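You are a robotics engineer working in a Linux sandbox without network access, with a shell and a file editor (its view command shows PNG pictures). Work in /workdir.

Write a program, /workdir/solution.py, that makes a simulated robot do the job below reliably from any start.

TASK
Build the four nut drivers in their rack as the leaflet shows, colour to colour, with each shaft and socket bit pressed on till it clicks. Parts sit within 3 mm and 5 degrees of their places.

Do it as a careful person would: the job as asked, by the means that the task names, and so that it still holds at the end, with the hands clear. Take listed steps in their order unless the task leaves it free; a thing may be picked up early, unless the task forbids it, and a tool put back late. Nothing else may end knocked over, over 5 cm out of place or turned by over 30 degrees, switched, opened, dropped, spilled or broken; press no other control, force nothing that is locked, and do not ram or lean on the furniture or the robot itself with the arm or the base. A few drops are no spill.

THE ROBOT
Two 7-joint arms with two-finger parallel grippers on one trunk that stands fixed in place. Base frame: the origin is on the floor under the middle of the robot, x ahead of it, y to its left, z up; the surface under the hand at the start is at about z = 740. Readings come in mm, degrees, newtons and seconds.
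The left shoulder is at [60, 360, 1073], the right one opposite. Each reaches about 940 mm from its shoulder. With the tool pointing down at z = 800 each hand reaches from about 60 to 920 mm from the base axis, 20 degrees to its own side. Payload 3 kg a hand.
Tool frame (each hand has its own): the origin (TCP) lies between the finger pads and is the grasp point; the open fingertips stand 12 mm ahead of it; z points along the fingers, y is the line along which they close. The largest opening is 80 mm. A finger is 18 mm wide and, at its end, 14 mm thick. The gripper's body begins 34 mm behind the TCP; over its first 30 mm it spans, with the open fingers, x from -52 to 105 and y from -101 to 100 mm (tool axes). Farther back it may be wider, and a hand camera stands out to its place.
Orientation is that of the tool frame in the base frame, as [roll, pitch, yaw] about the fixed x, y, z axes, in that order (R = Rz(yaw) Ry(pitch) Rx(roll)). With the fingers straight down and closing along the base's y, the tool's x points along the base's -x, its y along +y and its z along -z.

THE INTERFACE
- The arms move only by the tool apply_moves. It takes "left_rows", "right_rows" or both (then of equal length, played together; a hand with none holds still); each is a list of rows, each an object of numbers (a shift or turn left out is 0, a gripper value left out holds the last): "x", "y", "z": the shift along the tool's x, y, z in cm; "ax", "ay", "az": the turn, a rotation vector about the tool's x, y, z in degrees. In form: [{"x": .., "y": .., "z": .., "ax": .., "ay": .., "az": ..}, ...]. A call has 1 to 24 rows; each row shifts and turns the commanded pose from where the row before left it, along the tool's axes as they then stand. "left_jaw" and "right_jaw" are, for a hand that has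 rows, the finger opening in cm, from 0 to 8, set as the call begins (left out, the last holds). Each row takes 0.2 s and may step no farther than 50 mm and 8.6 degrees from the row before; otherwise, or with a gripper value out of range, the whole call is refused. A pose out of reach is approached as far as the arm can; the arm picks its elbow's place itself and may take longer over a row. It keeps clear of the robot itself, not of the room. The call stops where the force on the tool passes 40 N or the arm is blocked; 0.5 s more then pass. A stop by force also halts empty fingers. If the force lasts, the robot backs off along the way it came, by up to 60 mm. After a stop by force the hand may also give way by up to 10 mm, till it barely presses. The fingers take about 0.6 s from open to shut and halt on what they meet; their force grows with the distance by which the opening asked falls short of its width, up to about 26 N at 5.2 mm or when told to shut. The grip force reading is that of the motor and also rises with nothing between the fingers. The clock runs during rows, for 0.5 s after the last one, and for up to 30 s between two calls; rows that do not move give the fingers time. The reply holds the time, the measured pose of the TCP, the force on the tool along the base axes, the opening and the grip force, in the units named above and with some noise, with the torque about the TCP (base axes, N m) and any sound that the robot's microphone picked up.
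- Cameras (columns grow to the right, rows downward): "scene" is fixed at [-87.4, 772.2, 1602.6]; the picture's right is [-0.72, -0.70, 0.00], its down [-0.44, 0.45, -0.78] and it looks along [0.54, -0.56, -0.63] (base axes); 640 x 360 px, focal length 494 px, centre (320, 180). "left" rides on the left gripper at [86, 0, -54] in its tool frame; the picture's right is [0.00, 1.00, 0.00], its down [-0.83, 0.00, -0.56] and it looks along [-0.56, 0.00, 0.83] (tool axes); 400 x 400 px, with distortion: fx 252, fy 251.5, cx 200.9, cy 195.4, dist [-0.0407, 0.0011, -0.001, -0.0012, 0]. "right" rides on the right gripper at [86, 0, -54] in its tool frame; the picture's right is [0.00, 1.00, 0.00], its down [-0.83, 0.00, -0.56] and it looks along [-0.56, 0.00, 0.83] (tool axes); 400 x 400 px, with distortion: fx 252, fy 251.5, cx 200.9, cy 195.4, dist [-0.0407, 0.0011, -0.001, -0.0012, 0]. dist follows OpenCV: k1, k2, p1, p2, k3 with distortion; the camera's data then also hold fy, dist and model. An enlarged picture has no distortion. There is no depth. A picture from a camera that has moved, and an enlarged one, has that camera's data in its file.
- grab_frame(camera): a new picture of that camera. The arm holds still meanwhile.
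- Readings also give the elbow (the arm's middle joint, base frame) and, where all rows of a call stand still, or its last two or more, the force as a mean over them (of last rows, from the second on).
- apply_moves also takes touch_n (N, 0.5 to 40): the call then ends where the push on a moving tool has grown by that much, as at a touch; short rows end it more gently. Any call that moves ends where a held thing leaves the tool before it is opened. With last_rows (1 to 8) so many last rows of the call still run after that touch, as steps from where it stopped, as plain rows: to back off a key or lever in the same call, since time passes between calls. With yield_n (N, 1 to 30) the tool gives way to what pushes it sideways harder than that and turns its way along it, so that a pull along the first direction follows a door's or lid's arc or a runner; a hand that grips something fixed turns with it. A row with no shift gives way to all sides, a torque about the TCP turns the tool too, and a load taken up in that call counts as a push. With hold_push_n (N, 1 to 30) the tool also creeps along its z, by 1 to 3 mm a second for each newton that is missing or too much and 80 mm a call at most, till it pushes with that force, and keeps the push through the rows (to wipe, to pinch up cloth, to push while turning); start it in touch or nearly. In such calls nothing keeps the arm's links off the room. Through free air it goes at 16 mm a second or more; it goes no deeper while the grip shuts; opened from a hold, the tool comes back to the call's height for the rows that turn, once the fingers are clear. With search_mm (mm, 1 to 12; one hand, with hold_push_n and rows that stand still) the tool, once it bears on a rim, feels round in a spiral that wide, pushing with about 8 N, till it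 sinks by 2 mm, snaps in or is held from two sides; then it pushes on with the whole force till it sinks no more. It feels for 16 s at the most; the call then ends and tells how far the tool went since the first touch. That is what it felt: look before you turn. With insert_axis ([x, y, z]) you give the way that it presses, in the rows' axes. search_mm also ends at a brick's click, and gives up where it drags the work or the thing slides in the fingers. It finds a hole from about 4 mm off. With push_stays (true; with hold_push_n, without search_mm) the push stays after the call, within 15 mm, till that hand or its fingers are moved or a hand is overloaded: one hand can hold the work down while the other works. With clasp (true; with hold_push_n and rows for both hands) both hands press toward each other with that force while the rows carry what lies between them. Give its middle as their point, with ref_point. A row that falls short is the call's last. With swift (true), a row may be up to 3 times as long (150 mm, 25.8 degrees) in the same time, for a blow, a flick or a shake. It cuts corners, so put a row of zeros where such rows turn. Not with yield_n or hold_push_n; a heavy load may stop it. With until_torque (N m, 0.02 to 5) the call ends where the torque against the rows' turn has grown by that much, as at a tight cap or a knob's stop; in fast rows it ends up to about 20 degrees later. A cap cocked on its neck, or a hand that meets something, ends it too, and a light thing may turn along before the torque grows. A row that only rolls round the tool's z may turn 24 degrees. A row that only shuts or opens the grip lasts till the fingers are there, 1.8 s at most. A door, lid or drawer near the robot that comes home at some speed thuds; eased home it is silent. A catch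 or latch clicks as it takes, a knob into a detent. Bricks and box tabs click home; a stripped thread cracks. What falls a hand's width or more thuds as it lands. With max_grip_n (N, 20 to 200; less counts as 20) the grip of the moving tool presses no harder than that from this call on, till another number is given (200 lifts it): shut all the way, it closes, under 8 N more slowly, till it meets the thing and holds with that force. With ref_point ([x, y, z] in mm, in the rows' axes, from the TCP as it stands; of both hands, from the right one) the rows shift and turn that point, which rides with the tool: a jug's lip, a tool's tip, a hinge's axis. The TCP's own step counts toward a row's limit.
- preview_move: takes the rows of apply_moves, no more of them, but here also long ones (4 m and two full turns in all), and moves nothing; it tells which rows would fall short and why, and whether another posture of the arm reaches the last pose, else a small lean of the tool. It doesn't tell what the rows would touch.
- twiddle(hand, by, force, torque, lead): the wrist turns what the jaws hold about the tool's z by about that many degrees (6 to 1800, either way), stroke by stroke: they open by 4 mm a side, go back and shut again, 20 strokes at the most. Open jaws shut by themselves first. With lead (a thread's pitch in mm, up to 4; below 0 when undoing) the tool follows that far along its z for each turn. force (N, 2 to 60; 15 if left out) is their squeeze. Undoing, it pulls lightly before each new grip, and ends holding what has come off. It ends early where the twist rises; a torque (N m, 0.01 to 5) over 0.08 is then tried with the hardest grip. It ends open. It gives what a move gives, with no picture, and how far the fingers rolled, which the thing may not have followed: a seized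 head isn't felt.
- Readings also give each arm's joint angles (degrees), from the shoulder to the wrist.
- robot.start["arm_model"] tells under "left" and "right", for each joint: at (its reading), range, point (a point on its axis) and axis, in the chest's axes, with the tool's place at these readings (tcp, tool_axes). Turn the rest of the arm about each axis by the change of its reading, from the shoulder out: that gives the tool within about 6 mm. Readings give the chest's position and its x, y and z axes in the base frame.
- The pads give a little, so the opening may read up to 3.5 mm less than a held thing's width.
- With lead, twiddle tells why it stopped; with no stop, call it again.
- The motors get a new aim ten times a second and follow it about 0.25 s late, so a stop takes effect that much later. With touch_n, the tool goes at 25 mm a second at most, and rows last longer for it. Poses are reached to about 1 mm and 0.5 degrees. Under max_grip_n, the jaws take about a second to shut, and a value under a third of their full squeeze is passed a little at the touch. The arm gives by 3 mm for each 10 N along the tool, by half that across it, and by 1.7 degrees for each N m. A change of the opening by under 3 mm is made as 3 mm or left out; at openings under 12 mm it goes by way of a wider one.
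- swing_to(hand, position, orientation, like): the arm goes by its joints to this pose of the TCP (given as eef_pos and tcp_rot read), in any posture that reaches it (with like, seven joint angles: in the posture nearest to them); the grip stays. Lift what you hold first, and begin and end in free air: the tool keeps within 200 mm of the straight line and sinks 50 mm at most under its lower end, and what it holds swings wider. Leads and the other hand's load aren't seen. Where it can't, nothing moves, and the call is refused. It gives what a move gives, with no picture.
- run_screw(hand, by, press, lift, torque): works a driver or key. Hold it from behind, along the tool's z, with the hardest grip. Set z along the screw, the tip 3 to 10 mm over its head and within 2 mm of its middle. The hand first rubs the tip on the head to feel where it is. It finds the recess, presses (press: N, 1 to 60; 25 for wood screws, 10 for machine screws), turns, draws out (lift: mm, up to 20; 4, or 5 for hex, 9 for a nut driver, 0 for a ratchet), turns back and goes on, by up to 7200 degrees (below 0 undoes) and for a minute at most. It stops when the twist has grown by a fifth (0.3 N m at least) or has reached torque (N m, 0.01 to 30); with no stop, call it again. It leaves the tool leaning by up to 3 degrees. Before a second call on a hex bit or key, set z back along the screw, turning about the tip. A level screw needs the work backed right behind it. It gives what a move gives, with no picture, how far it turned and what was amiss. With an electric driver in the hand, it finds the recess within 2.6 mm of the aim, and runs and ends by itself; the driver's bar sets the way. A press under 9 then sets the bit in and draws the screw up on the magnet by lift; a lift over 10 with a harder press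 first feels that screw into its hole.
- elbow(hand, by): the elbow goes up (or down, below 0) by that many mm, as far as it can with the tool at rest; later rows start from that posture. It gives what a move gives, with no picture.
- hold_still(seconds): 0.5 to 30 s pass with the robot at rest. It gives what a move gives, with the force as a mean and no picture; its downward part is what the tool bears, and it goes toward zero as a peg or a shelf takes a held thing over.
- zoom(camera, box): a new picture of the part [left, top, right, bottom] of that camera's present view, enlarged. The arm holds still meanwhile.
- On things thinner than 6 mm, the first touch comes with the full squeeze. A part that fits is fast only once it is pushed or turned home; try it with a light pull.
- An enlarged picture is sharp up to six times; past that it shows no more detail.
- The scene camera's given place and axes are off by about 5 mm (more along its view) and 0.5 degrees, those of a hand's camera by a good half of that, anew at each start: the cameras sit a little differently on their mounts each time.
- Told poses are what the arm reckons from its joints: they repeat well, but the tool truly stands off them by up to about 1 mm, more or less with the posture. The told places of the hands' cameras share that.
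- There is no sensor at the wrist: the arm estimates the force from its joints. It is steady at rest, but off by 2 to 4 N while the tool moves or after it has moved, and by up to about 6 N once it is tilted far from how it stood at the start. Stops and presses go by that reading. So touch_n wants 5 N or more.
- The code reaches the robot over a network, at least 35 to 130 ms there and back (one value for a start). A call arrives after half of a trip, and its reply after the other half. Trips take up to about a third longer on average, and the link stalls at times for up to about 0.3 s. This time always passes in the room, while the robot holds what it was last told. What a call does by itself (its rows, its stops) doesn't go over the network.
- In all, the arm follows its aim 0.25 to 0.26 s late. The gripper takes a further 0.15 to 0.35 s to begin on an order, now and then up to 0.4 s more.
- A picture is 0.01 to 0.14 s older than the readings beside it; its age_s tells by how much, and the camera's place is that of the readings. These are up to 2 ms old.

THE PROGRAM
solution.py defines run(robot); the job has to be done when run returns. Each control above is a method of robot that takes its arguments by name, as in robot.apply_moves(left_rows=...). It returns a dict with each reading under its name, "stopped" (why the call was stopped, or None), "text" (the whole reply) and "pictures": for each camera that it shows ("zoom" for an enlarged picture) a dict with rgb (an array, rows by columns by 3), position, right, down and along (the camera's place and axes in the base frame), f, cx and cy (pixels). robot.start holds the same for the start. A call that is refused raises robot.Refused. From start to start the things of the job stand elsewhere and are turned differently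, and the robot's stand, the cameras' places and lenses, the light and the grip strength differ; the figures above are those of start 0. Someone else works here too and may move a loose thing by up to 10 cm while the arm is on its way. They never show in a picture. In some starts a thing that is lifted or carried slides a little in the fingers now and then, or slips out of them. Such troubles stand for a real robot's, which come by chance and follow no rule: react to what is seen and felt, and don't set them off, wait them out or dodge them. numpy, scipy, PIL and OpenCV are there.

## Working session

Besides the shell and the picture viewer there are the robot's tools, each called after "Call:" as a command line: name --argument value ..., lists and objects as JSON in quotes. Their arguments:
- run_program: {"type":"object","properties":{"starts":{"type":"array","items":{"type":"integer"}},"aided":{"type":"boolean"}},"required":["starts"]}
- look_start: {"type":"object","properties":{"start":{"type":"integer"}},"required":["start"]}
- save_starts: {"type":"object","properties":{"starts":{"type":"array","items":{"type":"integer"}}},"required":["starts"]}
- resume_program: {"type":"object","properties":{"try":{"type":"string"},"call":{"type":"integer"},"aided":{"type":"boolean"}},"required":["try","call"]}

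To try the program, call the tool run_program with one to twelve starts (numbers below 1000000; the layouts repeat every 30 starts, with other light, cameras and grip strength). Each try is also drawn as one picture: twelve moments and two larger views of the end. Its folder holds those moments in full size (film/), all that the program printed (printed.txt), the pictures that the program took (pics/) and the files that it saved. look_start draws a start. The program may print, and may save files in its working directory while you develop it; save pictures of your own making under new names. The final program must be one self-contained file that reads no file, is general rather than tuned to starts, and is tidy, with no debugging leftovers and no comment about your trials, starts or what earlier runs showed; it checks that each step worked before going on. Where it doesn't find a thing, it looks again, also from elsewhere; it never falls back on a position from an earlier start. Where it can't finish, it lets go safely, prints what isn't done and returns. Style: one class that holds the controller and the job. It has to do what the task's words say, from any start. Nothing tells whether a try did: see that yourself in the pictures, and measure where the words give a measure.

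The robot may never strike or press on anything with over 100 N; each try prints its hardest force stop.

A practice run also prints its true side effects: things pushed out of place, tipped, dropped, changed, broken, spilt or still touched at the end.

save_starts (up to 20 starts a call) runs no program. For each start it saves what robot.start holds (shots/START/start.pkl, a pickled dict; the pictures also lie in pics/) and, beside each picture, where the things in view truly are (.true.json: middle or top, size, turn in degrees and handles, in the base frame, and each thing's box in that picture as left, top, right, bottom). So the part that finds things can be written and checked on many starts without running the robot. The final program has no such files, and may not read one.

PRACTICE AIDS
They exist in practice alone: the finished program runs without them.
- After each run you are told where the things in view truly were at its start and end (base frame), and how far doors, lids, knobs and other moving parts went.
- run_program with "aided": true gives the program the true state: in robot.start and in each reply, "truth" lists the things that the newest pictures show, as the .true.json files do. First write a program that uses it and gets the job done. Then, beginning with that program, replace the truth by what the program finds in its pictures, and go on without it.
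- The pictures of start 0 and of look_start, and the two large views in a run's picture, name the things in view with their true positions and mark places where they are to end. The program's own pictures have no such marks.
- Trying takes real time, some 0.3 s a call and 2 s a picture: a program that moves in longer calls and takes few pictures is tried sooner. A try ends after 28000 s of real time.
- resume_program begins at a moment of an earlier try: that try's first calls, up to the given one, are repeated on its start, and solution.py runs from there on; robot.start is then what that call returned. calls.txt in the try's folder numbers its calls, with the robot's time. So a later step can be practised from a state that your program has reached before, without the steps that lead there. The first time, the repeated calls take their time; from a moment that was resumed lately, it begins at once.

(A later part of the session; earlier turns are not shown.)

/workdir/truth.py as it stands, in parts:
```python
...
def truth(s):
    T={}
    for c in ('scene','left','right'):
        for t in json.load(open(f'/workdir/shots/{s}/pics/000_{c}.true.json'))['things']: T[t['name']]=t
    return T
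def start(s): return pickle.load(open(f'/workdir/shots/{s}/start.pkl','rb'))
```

Call:
resume_program --try "runs/008_start0" --call 20

```text
start 0: the program ran to its end; ended at 75 s after 47 calls; force stops 0; side effects: none; picture: runs/011_start0/film.png
truly, at the start (base frame, mm): red driver handle middle [630.0, -245.0, 762.0], turned -90.0 degrees; yellow driver handle middle [630.0, 240.0, 762.0], turned -90.0 degrees; green driver handle middle [630.0, -180.0, 762.0], turned -90.0 degrees; blue driver handle middle [630.0, 305.0, 762.0], turned -90.0 degrees; red driver shaft middle [520.0, 190.0, 800.0], turned -90.0 degrees; red socket bit middle [504.0, -227.0, 755.0], turned 94.0 degrees; yellow driver shaft middle [520.0, 90.0, 800.0], turned -90.0 degrees; yellow socket bit middle [592.0, -312.0, 747.0], turned 107.0 degrees; green driver shaft middle [520.0, 240.0, 800.0], turned -90.0 degrees; green socket bit middle [695.0, -311.0, 748.0], turned 158.0 degrees; blue driver shaft middle [520.0, 140.0, 800.0], turned -90.0 degrees; blue socket bit middle [505.0, 42.0, 758.0], turned -104.0 degrees; driver board middle [600.0, 30.0, 762.0], turned -90.0 degrees; driver rack middle [645.0, 30.0, 772.0], turned -90.0 degrees; nut driver leaflet middle [902.0, 92.0, 873.0], turned -93.0 degrees
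truly, at the end (base frame, mm): red driver handle middle [644.0, 127.0, 808.0], turned 15.0 degrees; yellow driver handle middle [630.0, 240.0, 762.0], turned -90.0 degrees; green driver handle middle [630.0, -180.0, 762.0], turned -90.0 degrees; blue driver handle middle [630.0, 305.0, 762.0], turned -90.0 degrees; red driver shaft middle [644.0, 127.0, 870.0], turned -90.0 degrees; yellow driver shaft middle [520.0, 90.0, 800.0], turned -90.0 degrees; green driver shaft middle [520.0, 240.0, 800.0], turned -90.0 degrees; green socket bit middle [695.0, -311.0, 748.0], turned 158.0 degrees; blue driver shaft middle [520.0, 140.0, 800.0], turned -90.0 degrees; blue socket bit middle [505.0, 42.0, 758.0], turned -104.0 degrees; driver rack middle [645.0, 30.0, 772.0], turned -90.0 degrees; driver board middle [600.0, 30.0, 762.0], turned -90.0 degrees; nut driver leaflet middle [902.0, 92.0, 873.0], turned -93.0 degrees
1.0 None {}
  > 50.9 [645.2, 125.7, 895.3] [179.9, -0.1, -179.6] [0.1, 0.1, -0.3] 11.0 None {}
  > 52.1 [644.8, 125.4, 895.1] [179.9, -0.1, 179.9] [0.6, 1.0, 0.9] 11.0 None {}
  > 53.3 [644.6, 125.5, 893.9] [-179.8, 0.2, 179.9] [0.8, 0.6, 0.5] 11.0 None {}
  > 54.4 [645.4, 125.8, 892.8] [179.9, -0.2, 179.9] [-0.1, 0.3, 0.1] 11.0 None {}
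  > 55.6 [644.0, 125.4, 891.9] [179.9, 0.2, -179.8] [-0.2, 0.4, -0.4] 11.0 None {}
  > 56.8 [645.1, 126.2, 891.7] [179.9, 0.2, -179.8] [0.0, 0.2, -0.2] 11.0 None {}
  > 57.9 [645.2, 126.0, 889.5] [-179.8, -0.2, 179.7] [0.0, 1.0, -1.0] 11.0 None {}
  > 59.1 [644.5, 125.0, 889.5] [179.9, 0.2, -179.8] [2.1, 0.8, 0.2] 11.0 None {}
  > 60.3 [645.1, 126.0, 887.5] [-179.9, -0.1, 179.8] [0.4, 0.4, -0.7] 11.0 None {}
  > 61.4 [645.1, 126.0, 887.6] [-179.9, -0.1, 179.8] [0.4, 0.5, -0.7] 11.0 None {}
  > 62.6 [644.8, 125.2, 886.9] [-179.9, 0.0, -179.7] [1.1, 1.8, 4.0] 11.0 None {}
  > 63.8 [645.1, 125.5, 886.7] [179.8, 0.5, 179.8] [0.5, 0.4, 6.4] 11.0 None {}
  > 64.9 [645.5, 125.1, 886.6] [179.9, 0.1, -179.8] [-0.8, 0.6, 10.0] 11.0 None {}
  > 66.1 [646.1, 125.4, 885.9] [-179.9, -0.1, -179.8] [0.0, -0.8, 13.9] 11.0 None {}
  > 67.2 [645.5, 125.6, 884.3] [-179.8, 0.2, 179.7] [0.4, 0.6, 18.7] 11.0 None {'heard': 'snap'}
  > 68.4 [645.8, 125.5, 883.4] [-179.8, 0.1, -179.8] [0.3, -0.9, 21.8] 11.0 None {}
  > 69.6 [645.4, 125.1, 883.3] [179.9, 0.3, 179.9] [0.4, 1.2, 27.1] 11.0 None {}
  > 70.7 [645.7, 125.2, 883.2] [-180.0, 0.3, 179.9] [-1.3, 0.5, 35.5] 11.0 None {}
left t 71.7 to [644.9 125.7 895. ] err [ -1.2   0.6 -11.6] rot [0.1 0.2 0.1] F [4.8, -2.2, 13.4] w 11.0 J [16.4, 27.7, 5.7, 109.5, -3.7, 43.2, 24.0] None []
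  > 71.7 [643.7, 126.3, 883.4] [-179.9, -0.2, 179.9] [4.8, -2.2, 13.4] 11.0 None {}
left t 73.0 to [644.9 125.7 880. ] err [-0.9  0.5  3.6] rot [-0.1  0.3 -0.1] F [0.1, 0.7, 0.7] w 11.0 J [16.5, 27.7, 5.6, 109.2, -3.7, 43.5, 24.4] stopped in row 1 (left hand): the force on the tool changed by as much as was asked; the commanded pose now lies on the row's line, as far along as the tool got []
  > 73.0 [644.0, 126.2, 883.6] [179.9, -0.3, -179.9] [0.1, 0.7, 0.7] 11.0 stopped in row 1 (left hand): the force on the tool changed by as much as was asked; the commanded pose now lies on the row's line, as far along as the tool got {}
grip left 25 25.1 0.1 [0.5, 0.7, 0.5] 74.1
left t 75.3 to [ 644.9  125.7 1000. ] err [ 0.6  0.6 -1.4] rot [-0.1  0.3 -0.2] F [0.8, 1.5, 0.7] w 25.1 J [16.0, 18.3, 6.3, 105.0, -2.3, 57.1, 23.4] None []
```

```bash
cd /workdir; ls; cat lib0.py kin.py lib1.py; cat e7.py
```

```text
cal.py
dump.py
e1.py
e2.py
e3.py
e4.py
e5.py
e6.py
e7.py
fitnull.py
grid.py
ho.py
kin.py
lib0.py
lib1.py
meas.py
mont.py
pics
plot.py
runs
shots
solution.py
start0
truth.py
import numpy as np, json
from PIL import Image
from scipy.spatial.transform import Rotation as Rot
def unit(v):
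    v=np.asarray(v,float); return v/np.linalg.norm(v)
def frame(z,y):
    z=unit(z); y=np.asarray(y,float); y=unit(y-z*(y@z)); return np.column_stack([np.cross(y,z),y,z])
def rot(ax,deg): return Rot.from_rotvec(unit(ax)*np.radians(deg)).as_matrix()
DOWN=frame([0,0,-1],[0,1,0])
CAM_P=np.array([86,0,-54.]); CAM_A=unit([-0.5614,0,0.8275])
class Dev:
    def __init__(s,robot):
        s.r=robot; s.last=dict(robot.start); s.n=0
    def pose(s,h):
        return np.array(s.last[h+'_eef_pos'],float), Rot.from_euler('xyz',s.last[h+'_tcp_rot'],degrees=True).as_matrix()
    def upd(s,r):
        s.last.update({k:v for k,v in r.items() if k!='pictures'}); return r
    def rows(s,p0,R0,p,R,step=45,turn=8):
        rv=Rot.from_matrix(R0.T@R).as_rotvec(degrees=True)
        n=max(1,int(np.ceil(max(np.linalg.norm(p-p0)/step,np.linalg.norm(rv)/turn))))
        out=[];Rc=R0
        for i in range(n):
            d=Rc.T@(p-p0)/n/10
            out.append(dict(x=d[0],y=d[1],z=d[2],ax=rv[0]/n,ay=rv[1]/n,az=rv[2]/n))
            Rc=Rc@Rot.from_rotvec(rv/n,degrees=True).as_matrix()
        return [{k:float(v) for k,v in r.items()} for r in out]
    def move(s,h,p,R=None,step=45,turn=8,jaw=None,pad=0,quiet=False,**kw):
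        p0,R0=s.pose(h); p=np.array(p,float)
        if R is None: R=R0
        rows=s.rows(p0,R0,p,R,step,turn)+[{'x':0}]*pad
        if jaw is not None: kw[h+'_jaw']=jaw/10
        for i in range(0,len(rows),24):
            r=s.upd(s.r.apply_moves(**{h+'_rows':rows[i:i+24]},**kw))
            if r['stopped']: break
        p1,R1=s.pose(h)
        if not quiet: print(h,'t',r['t'],'to',p.round(1),'err',(p1-p).round(1),'rot',Rot.from_matrix(R.T@R1).as_rotvec(degrees=True).round(1),'F',r[h+'_contact_force'],'w',r[h+'_width'],'J',r[h+'_joint angles'],r['stopped'],list(r.get('pictures',{})))
        return r
    def grip(s,h,w,**kw):
        r=s.upd(s.r.apply_moves(**{h+'_rows':[{'x':0}],h+'_jaw':w/10},**kw))
        print('grip',h,w,r[h+'_width'],r[h+'_gripper_force'],r[h+'_contact_force'],r['t'])
        return r
    def camframe(s,h):
        p,R=s.pose(h)
        return p+R@CAM_P,R@np.array([0,1,0.]),R@np.array([-0.8275,0,-0.5614]),R@CAM_A
    def save(s,p,name):
        Image.fromarray(p['rgb']).save(name+'.png')
        json.dump({k:(v.tolist() if hasattr(v,'tolist') else v) for k,v in p.items() if k!='rgb'},open(name+'.json','w'))
    def grab(s,c,name):
        p=s.r.grab_frame(camera=c)['pictures'][c]; s.save(p,name); return p
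    def zoomat(s,c,P,half,name):
        if c=='scene':
            q=s.r.start['pictures']['scene']; o,r,d,a=q['position'],q['right'],q['down'],q['along']; f,cx,cy=q['f'],320,180;W,H=640,360
        else:
            o,r,d,a=s.camframe(c); f,cx,cy=252,200,198;W,H=400,400
        v=np.array(P,float)-o; z=v@a
        u,w=cx+f*(v@r)/z,cy+f*(v@d)/z; k=f*half/z
        box=[max(0,u-k),max(0,w-k),min(W,u+k),min(H,w+k)]
        res=s.r.zoom(camera=c,box=[int(round(b)) for b in box]); p=res['pictures']['zoom']; s.save(p,name); return p
    def lookat(s,h,P,dirn,dist,yax=(0,1,0),**kw):
        dirn=unit(dirn); C=frame(dirn,yax)
        Rc=frame(CAM_A,[0,1,0]); R=C@Rc.T
        p=np.array(P,float)-dirn*dist-R@CAM_P
        return s.move(h,p,R,**kw)
import numpy as np
from scipy.spatial.transform import Rotation as Rot
class Arm:
    def __init__(s,start,h):
        m=start['arm_model'][h]; c=np.array(start['chest position'])
        s.at=np.radians(m['at']); s.lim=np.radians(m['range']); s.pt=np.array(m['point'])+c
        s.ax=np.array(m['axis']); s.ax/=np.linalg.norm(s.ax,axis=1,keepdims=True)
        s.tcp=np.array(m['tcp'])+c; s.R=Rot.from_matrix(np.array(m['tool_axes']).T).as_matrix()
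    def fk(s,q):
        q=np.atleast_2d(q); n=len(q); R=np.tile(np.eye(3),(n,1,1)); t=np.zeros((n,3)); P=[];A=[]
        for i in range(7):
            p=R@s.pt[i]+t; P.append(p); A.append(R@s.ax[i])
            R=R@Rot.from_rotvec(np.outer(q[:,i]-s.at[i],s.ax[i])).as_matrix()
            t=p-R@s.pt[i]
        return R@s.tcp+t,R@s.R,np.stack(P,1),np.stack(A,1)
    def ik(s,p,R,q0,rest,w,it=60):
        q=q0.copy()
        for k in range(it):
            pc,Rc,P,A=s.fk(q)
            e=np.hstack([(p-pc)/300,Rot.from_matrix(R@Rc.transpose(0,2,1)).as_rotvec()])
            J=np.concatenate([np.cross(A,pc[:,None]-P)/300,A],2).transpose(0,2,1)
            pull=(rest-q)*w*(0.5 if k<it-8 else 0)
            e2=e-np.einsum('nij,nj->ni',J,pull)
            dq=pull+np.einsum('nji,nj->ni',J,np.linalg.solve(J@J.transpose(0,2,1)+1e-3*np.eye(6),e2[...,None])[...,0])
            dq*=np.minimum(1,0.4/np.maximum(1e-9,np.abs(dq).max(1,keepdims=True)))
            q=np.clip(q+dq,s.lim[:,0],s.lim[:,1])
        return q,np.linalg.norm(e,axis=1)
class Dev1(Dev):
    def __init__(s,robot):
        super().__init__(robot)
        import pickle
        st=robot.start if 'arm_model' in robot.start else pickle.load(open('/workdir/shots/0/start.pkl','rb'))
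        s.arms={h:Arm(st,h) for h in ('left','right')}
    def go(s,h,p,R,**kw):
        a=s.arms[h]; p=np.array(p,float); q0=np.radians(s.last[h+'_joint angles'])
        Q=np.tile(a.at,(3,1)); Q[:,6]=np.radians([-150,-45,60])
        q,e=a.ik(np.tile(p,(3,1)),np.tile(R,(3,1,1)),Q,a.at,1.0)
        m=np.degrees(np.minimum(q-a.lim[:,0],a.lim[:,1]-q)).min(1); m[e>0.003]=-1
        q=q[m.argmax()]
        p0,R0=s.pose(h)
        n=int(max(1,np.linalg.norm(p-p0)/45,np.degrees(np.abs(q-q0)).max()/8))+1
        while True:
            t=np.linspace(0,1,n+1)[1:,None]
            Rs=a.fk(q0+(q-q0)*t)[1]; Rs[-1]=R; ps=p0+(p-p0)*t
            rows=[];pc,Rc=p0,R0
            for pp,RR in zip(ps,Rs): rows+=s.rows(pc,Rc,pp,RR,49,8.5); pc,Rc=pp,RR
            if len(rows)==n: break
            n+=1
        for i in range(0,len(rows),24): r=s.upd(s.r.apply_moves(**{h+'_rows':rows[i:i+24]},**kw))
        print('go',np.degrees(q).round(),m.max().round(),len(rows))
        return s.move(h,p,R)
    def show(s,r,h):
        print('   ',{k:v for k,v in r.items() if k not in('text','pictures') and not k.startswith(('chest','left' if h=='right' else 'right')) and 'elbow' not in k and 'joint' not in k})
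def run(robot):
    d=Dev1(robot); Z=np.array([0,0,1.])
    def say(r): print('  >',r['t'],r['left_eef_pos'],r['left_tcp_rot'],r['left_contact_force'],r['left_width'],r['stopped'],{k:v for k,v in r.items() if not k.startswith(('left_','right_','chest','t','pictures','stopped','left joints'))})
    def fine(h,p,R):
        for i in range(5):
            d.move(h,p,R,quiet=True)
            if np.linalg.norm((d.pose(h)[0]-p)[:2])<0.35: break
        print('fine',i,d.pose(h)[0]-p)
    H=np.array([644.9,125.7,0])
    fine('left',H+Z*882,DOWN)
    r=d.move('left',H+Z*835,DOWN,touch_n=10,step=10); say(r)
    d.grip('left',45)
    d.move('left',H+Z*940,DOWN)
    d.lookat('right',H+Z*870,[0.4,0.87,-0.42],300,yax=[-0.87,0.4,0])
    d.grip('left',25)
    d.move('left',[520,190,900],DOWN)
    fine('left',np.array([520,189.8,816]),DOWN)
    d.grip('left',0)
    d.move('left',[520,190,935],DOWN,step=25)
    d.move('left',H+Z*935,DOWN)
    fine('left',H+Z*922,DOWN)
    d.zoomat('right',H+Z*870,45,'b2')
    d.zoomat('left',H+Z*870,45,'b3')
    for z in list(range(918,896,-4))+list(range(896,876,-1)):
        r=d.move('left',H+Z*z,DOWN,pad=2,quiet=True); say(r)
        if r['left_contact_force'][2]>28: break
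    d.zoomat('right',H+Z*870,45,'b4')
    r=d.move('left',H+Z*895,DOWN); say(r)
    d.zoomat('right',H+Z*870,45,'b5')
    r=d.move('left',H+Z*880,DOWN,touch_n=8); say(r)
    d.grip('left',25)
    d.move('left',H+Z*1000,DOWN)
    d.zoomat('right',H+Z*885,55,'b6')
```

```bash
cd /workdir; cat truth.py mont.py; ls runs; ls runs/011_start0 runs/011_start0/pics; ls shots/0 shots/0/pics; cat shots/0/pics/*scene.true.json | head -80
```

```text
import json,pickle,numpy as np
def truth(s):
    T={}
    for c in ('scene','left','right'):
        for t in json.load(open(f'/workdir/shots/{s}/pics/000_{c}.true.json'))['things']: T[t['name']]=t
    return T
def start(s): return pickle.load(open(f'/workdir/shots/{s}/start.pkl','rb'))
import sys
from PIL import Image
out=sys.argv[1]; cols=int(sys.argv[2]); sc=float(sys.argv[3]); fs=sys.argv[4:]
ims=[Image.open(f).convert('RGB') for f in fs]
ims=[i.resize((int(i.width*sc),int(i.height*sc)),Image.LANCZOS) for i in ims]
w=max(i.width for i in ims);h=max(i.height for i in ims)
rows=(len(ims)+cols-1)//cols
M=Image.new('RGB',(w*cols,h*rows))
for k,i in enumerate(ims): M.paste(i,((k%cols)*w,(k//cols)*h))
M.save(out)
002_start1
004_start0
005_start0
006_start0
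007_start0
008_start0
009_start0
010_start0
011_start0
runs/011_start0:
b2.json
b2.png
b3.json
b3.png
b4.json
b4.png
b5.json
b5.png
b6.json
b6.png
calls.txt
film
film.png
pics
printed.txt
solution.py

runs/011_start0/pics:
044_zoom.json
044_zoom.png
045_zoom.json
045_zoom.png
075_zoom.json
075_zoom.png
077_zoom.json
077_zoom.png
081_zoom.json
081_zoom.png
shots/0:
pics
start.pkl

shots/0/pics:
000_left.json
000_left.png
000_left.true.json
000_right.json
000_right.png
000_right.true.json
000_scene.json
000_scene.png
000_scene.true.json
{"time_s": 0.0, "things": [{"name": "red driver handle", "centre": [630.0, -245.0, 762.0], "size": [26.0, 26.0, 92.0], "yaw": -90.0, "tilt": 90, "foot_top_z": [746.0, 777.0], "box": [368, 126, 397, 145]}, {"name": "yellow driver handle", "centre": [630.0, 240.0, 762.0], "size": [26.0, 26.0, 92.0], "yaw": -90.0, "tilt": 90, "foot_top_z": [746.0, 777.0], "box": [242, 203, 274, 229]}, {"name": "green driver handle", "centre": [630.0, -180.0, 762.0], "size": [26.0, 26.0, 92.0], "yaw": -90.0, "tilt": 90, "foot_top_z": [746.0, 777.0], "box": [354, 134, 383, 155]}, {"name": "blue driver handle", "centre": [630.0, 305.0, 762.0], "size": [26.0, 26.0, 92.0], "yaw": -90.0, "tilt": 90, "foot_top_z": [746.0, 777.0], "box": [221, 216, 253, 244]}, {"name": "red driver shaft", "centre": [520.0, 190.0, 800.0], "size": [12.0, 12.0, 96.0], "yaw": -90.0, "tilt": 0, "foot_top_z": [752.0, 848.0], "box": [301, 200, 307, 223]}, {"name": "red socket bit", "centre": [504.0, -227.0, 755.0], "size": [12.0, 12.0, 25.0], "yaw": 94.0, "tilt": 90, "foot_top_z": [749.0, 761.0], "box": [409, 153, 416, 161]}, {"name": "yellow driver shaft", "centre": [520.0, 90.0, 800.0], "size": [12.0, 12.0, 96.0], "yaw": -90.0, "tilt": 0, "foot_top_z": [752.0, 848.0], "box": [330, 180, 336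, 202]}, {"name": "yellow socket bit", "centre": [592.0, -312.0, 747.0], "size": [14.0, 14.0, 25.0], "yaw": 107.0, "tilt": 90, "foot_top_z": [740.0, 754.0], "box": [402, 131, 409, 139]}, {"name": "green driver shaft", "centre": [520.0, 240.0, 800.0], "size": [12.0, 12.0, 96.0], "yaw": -90.0, "tilt": 0, "foot_top_z": [752.0, 848.0], "box": [285, 211, 291, 234]}, {"name": "green socket bit", "centre": [695.0, -311.0, 748.0], "size": [16.0, 16.0, 25.0], "yaw": 158.0, "tilt": 90, "foot_top_z": [740.0, 756.0], "box": [375, 118, 383, 126]}, {"name": "blue driver shaft", "centre": [520.0, 140.0, 800.0], "size": [12.0, 12.0, 96.0], "yaw": -90.0, "tilt": 0, "foot_top_z": [752.0, 848.0], "box": [316, 190, 321, 212]}, {"name": "blue socket bit", "centre": [505.0, 42.0, 758.0], "size": [18.0, 18.0, 25.0], "yaw": -104.0, "tilt": 90, "foot_top_z": [749.0, 767.0], "box": [344, 197, 356, 206]}, {"name": "driver board", "centre": [600.0, 30.0, 762.0], "size": [630.0, 240.0, 44.0], "yaw": -90.0, "tilt": 0, "foot_top_z": [740.0, 784.0], "box": [202, 123, 431, 279]}, {"name": "driver rack", "centre": [645.0, 30.0, 772.0], "size": [280.0, 84.0, 46.0], "yaw": -90.0, "tilt": 0, "foot_top_z": [749.0, 795.0], "box": [265, 142, 359, 210]}, {"name": "nut driver leaflet", "centre": [902.0, 92.0, 873.0], "size": [420.0, 193.0, 265.0], "yaw": -93.0, "tilt": 0, "foot_top_z": [740.0, 1005.0], "box": [141, 40, 310, 200]}]}
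```

```bash
cd /workdir; python mont.py /tmp/m.png 3 1 runs/011_start0/b2.png runs/011_start0/b3.png runs/011_start0/b4.png runs/011_start0/b5.png runs/011_start0/b6.png; python mont.py /tmp/m2.png 2 1.5 start0/pics/000_scene.png start0/pics/000_left.png start0/pics/000_right.png; ls runs/010_start0 runs/005_start0 runs/009_start0
```

```text
runs/005_start0:
a_leaf.json
a_leaf.png
a_leaf1.json
a_leaf1.png
a_leaf_0.json
a_leaf_0.png
a_leaf_1.json
a_leaf_1.png
a_leaf_2.json
a_leaf_2.png
a_leaf_3.json
a_leaf_3.png
a_leaf_4.json
a_leaf_4.png
a_leaf_5.json
a_leaf_5.png
b0.json
b0.png
b1.json
b1.png
b2.json
b2.png
b3.json
b3.png
b4.json
b4.png
b5.json
b5.png
c0.json
c0.png
c1.json
c1.png
c2.json
c2.png
c3.json
c3.png
c4.json
c4.png
c5.json
c5.png
c6.json
c6.png
calls.txt
film
film.png
pics
printed.txt
solution.py

runs/009_start0:
a0.json
a0.png
a1.json
a1.png
b0.json
b0.png
b1.json
b1.png
b2.json
b2.png
b3.json
b3.png
b4.json
b4.png
calls.txt
film
film.png
pics
printed.txt
solution.py

runs/010_start0:
all.json
all.png
blue.json
blue.png
butt.json
butt.png
cal0.json
cal0.png
cal1.json
cal1.png
cal2.json
cal2.png
cal3.json
cal3.png
cal4.json
cal4.png
cal5.json
cal5.png
cal6.json
cal6.png
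cal7.json
cal7.png
calls.txt
collar.json
collar.png
drive.json
drive.png
film
film.png
green.json
green.png
handle.json
handle.png
hole.json
hole.png
log.json
pad14_-1.json
pad14_-1.png
pad14_1.json
pad14_1.png
pad40_-1.json
pad40_-1.png
pad40_1.json
pad40_1.png
pad80_-1.json
pad80_-1.png
pad80_1.json
pad80_1.png
peg.json
peg.png
pics
printed.txt
rackL.json
rackL.png
rackR.json
rackR.png
red.json
red.png
shaft.json
shaft.png
solution.py
standL.json
standL.png
standR.json
standR.png
yellow.json
yellow.png
```

View /tmp/m.png

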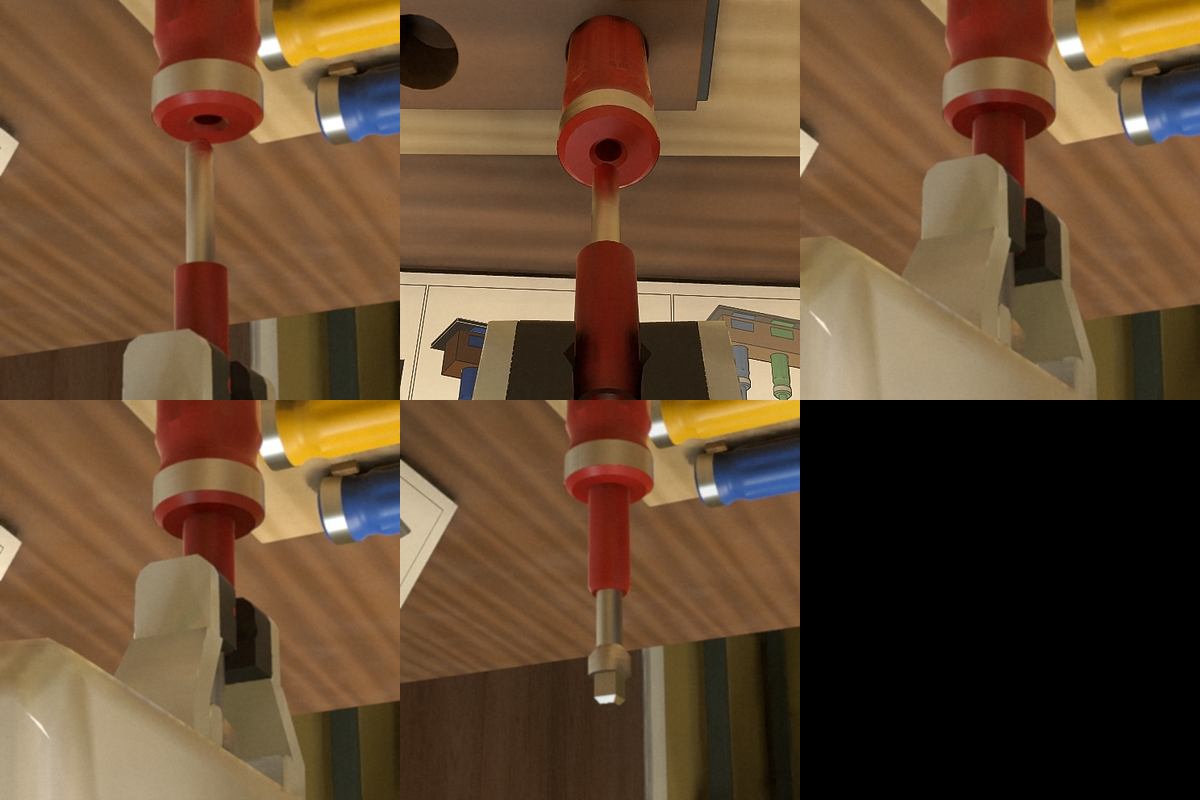

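View /tmp/m2.png

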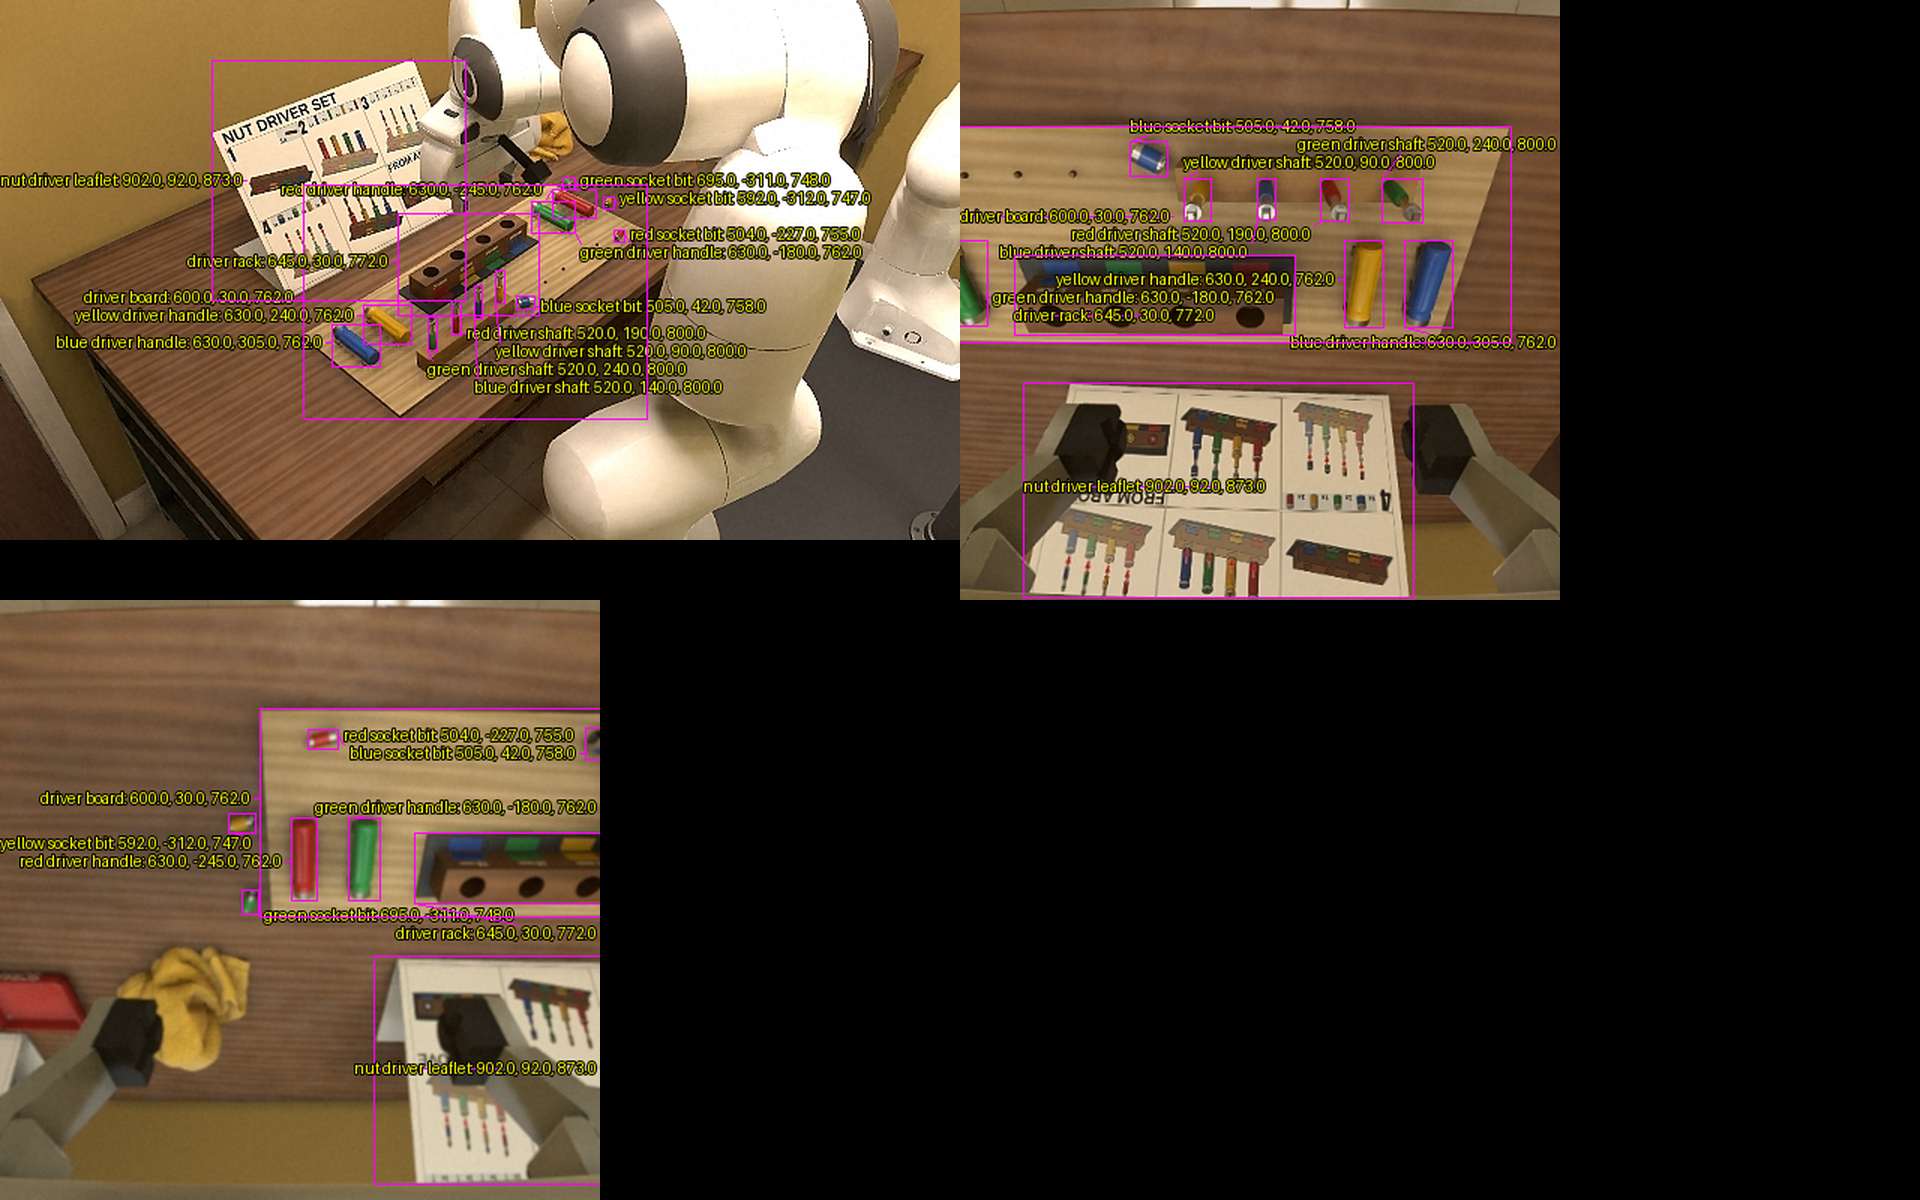

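```bash
cd /workdir; python mont.py /tmp/m.png 4 1 runs/005_start0/c{0,1,2,3,4,5,6}.png runs/010_start0/{red,yellow,green,blue,drive,collar,butt,hole,shaft}.png; python - <<'E'
from truth import *
for s in range(30):
    T=truth(s); st=start(s)
    b=np.array(T['driver board']['centre']) if 'driver board' in T else None
    print(s,b,T.get('driver rack',{}).get('centre'),[ (np.array(T[c+' socket bit']['centre'])-[b[0],b[1],0]).astype(int).tolist() if c+' socket bit' in T else None for c in ('red','yellow','green','blue')],np.round(st['left_eef_pos']),np.round(st['right_eef_pos']))
E
```

```text
0 [600.  30. 762.] [645.0, 30.0, 772.0] [[-96, -257, 755], [-8, -342, 747], [95, -341, 748], [-95, 12, 758]] [ 510.  138. 1026.] [ 515. -247. 1069.]
1 [600.  30. 762.] [645.0, 30.0, 772.0] [[-44, 88, 755], [-33, -80, 756], [-134, 213, 748], [105, -205, 758]] [ 571.  288. 1076.] [ 560.  -96. 1024.]
2 [450.  30. 762.] [495.0, 30.0, 772.0] [[-5, 171, 755], [110, 2, 756], [-150, 133, 748], [-39, 159, 758]] [ 552.  416. 1062.] [ 529. -151. 1044.]
3 [500. -70. 762.] [545.0, -70.0, 772.0] [[-157, 63, 746], [-102, -239, 756], [-30, -61, 757], [-137, -65, 749]] [ 680.  138. 1036.] [ 534. -293. 1002.]
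4 [450.  30. 762.] [495.0, 30.0, 772.0] [[90, 168, 755], [-103, -279, 756], [-77, -242, 757], [-77, 24, 758]] [ 500.  152. 1059.] [ 610. -329. 1025.]
5 [ 550. -120.  762.] [595.0, -120.0, 772.0] [[-156, -52, 746], [-55, -327, 751], [-114, -74, 757], [-103, -230, 758]] [ 409.   37. 1072.] [ 529. -374. 1058.]
6 [500. -20. 762.] [545.0, -20.0, 772.0] [[118, 116, 755], [55, -327, 751], [-135, 137, 748], [-47, -79, 758]] [ 511.  207. 1002.] [ 660. -216. 1107.]
7 [500.  30. 762.] [545.0, 30.0, 772.0] [[-110, -166, 755], [-165, 84, 747], [184, -276, 748], [39, -334, 749]] [ 525.  164. 1057.] [ 519. -219. 1043.]
8 [450. -70. 762.] [495.0, -70.0, 772.0] [[-33, -26, 755], [107, -227, 756], [-74, -131, 757], [-175, -132, 749]] [ 408.   49. 1081.] [ 444. -318. 1083.]
9 [ 600. -120.  762.] [645.0, -120.0, 772.0] [[-19, -112, 755], [111, -266, 756], [-148, 118, 748], [175, -288, 749]] [ 406.   65. 1094.] [ 450. -318. 1076.]
10 [550. -20. 762.] [595.0, -20.0, 772.0] [[-131, -14, 751], [109, -140, 756], [-61, -199, 757], [-82, -232, 758]] [ 595.  136. 1057.] [ 551. -246. 1059.]
11 [450. -70. 762.] [495.0, -70.0, 772.0] [[117, -50, 755], [-110, 108, 756], [-88, -4, 757], [-46, 158, 758]] [ 500.  134. 1065.] [ 602. -282. 1004.]
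12 [600. -20. 762.] [645.0, -20.0, 772.0] [[115, 15, 755], [-50, -159, 756], [-67, -116, 757], [-53, -80, 758]] [ 507.  208. 1044.] [ 526. -253. 1083.]
13 [550. -70. 762.] [595.0, -70.0, 772.0] [[-88, -304, 755], [163, -1, 747], [-62, -233, 757], [-65, -21, 758]] [ 672.  188. 1048.] [ 573. -338. 1103.]
14 [450.  30. 762.] [495.0, 30.0, 772.0] [[-157, 239, 746], [-112, -156, 756], [49, -170, 757], [-100, -240, 758]] [ 569.  279. 1007.] [ 525. -156. 1104.]
15 [450. -20. 762.] [495.0, -20.0, 772.0] [[-154, 130, 746], [-138, -159, 747], [130, -163, 752], [54, -361, 749]] [ 631.  201. 1099.] [ 615. -279. 1015.]
16 [600.  80. 762.] [645.0, 80.0, 772.0] [[157, 48, 746], [-44, -222, 756], [-154, 223, 748], [-145, -270, 749]] [ 457.  401. 1037.] [ 410.  -32. 1107.]
17 [600. -70. 762.] [645.0, -70.0, 772.0] [[-99, -168, 755], [-22, -43, 756], [-28, -88, 757], [131, 60, 754]] [ 574.  146. 1100.] [ 535. -261. 1088.]
18 [500. -20. 762.] [545.0, -20.0, 772.0] [[154, -373, 746], [26, -336, 747], [-39, -57, 757], [-70, -300, 758]] [ 521.  204. 1011.] [ 520. -199. 1071.]
19 [ 500. -120.  762.] [545.0, -120.0, 772.0] [[-82, 29, 755], [-129, -122, 752], [114, 157, 757], [112, 20, 758]] [ 536.  191. 1099.] [ 569. -355. 1008.]
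20 [ 500. -120.  762.] [545.0, -120.0, 772.0] [[51, -366, 746], [-111, 106, 756], [-157, 140, 748], [-134, -157, 749]] [ 659.  126. 1101.] [ 542. -276. 1053.]
21 [450. -70. 762.] [495.0, -70.0, 772.0] [[-161, 143, 746], [-160, -90, 747], [-40, 38, 757], [11, -164, 758]] [ 570.  140. 1010.] [ 564. -300. 1026.]
22 [ 550. -120.  762.] [595.0, -120.0, 772.0] [[-47, -290, 755], [-152, -3, 747], [-103, -241, 757], [-131, -86, 754]] [ 408.   46. 1088.] [ 521. -425. 1105.]
23 [450. -70. 762.] [495.0, -70.0, 772.0] [[-103, -305, 755], [54, -324, 752], [-5, -336, 748], [-160, 0, 749]] [ 407.   58. 1093.] [ 403. -370. 1106.]
24 [450.  80. 762.] [495.0, 80.0, 772.0] [[34, -323, 752], [116, -160, 756], [-112, 200, 757], [-106, 1, 758]] [ 456.  447. 1065.] [ 479.  -74. 1031.]
25 [500. -20. 762.] [545.0, -20.0, 772.0] [[14, 161, 755], [-172, -212, 747], [-63, -165, 757], [-133, 127, 749]] [ 521.  137. 1024.] [ 517. -272. 1092.]
26 [550.  30. 762.] [595.0, 30.0, 772.0] [[-155, -107, 746], [-138, 54, 747], [-139, 127, 752], [-52, -325, 749]] [ 505.  337. 1094.] [ 514. -186. 1063.]
27 [550. -20. 762.] [595.0, -20.0, 772.0] [[-95, -359, 746], [54, -359, 747], [133, -37, 748], [-31, 79, 758]] [ 648.  214. 1072.] [ 495. -187. 1105.]Traceback (most recent call last):
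  File "<stdin>", line 5, in <module>
TypeError: 'NoneType' object is not subscriptable
```

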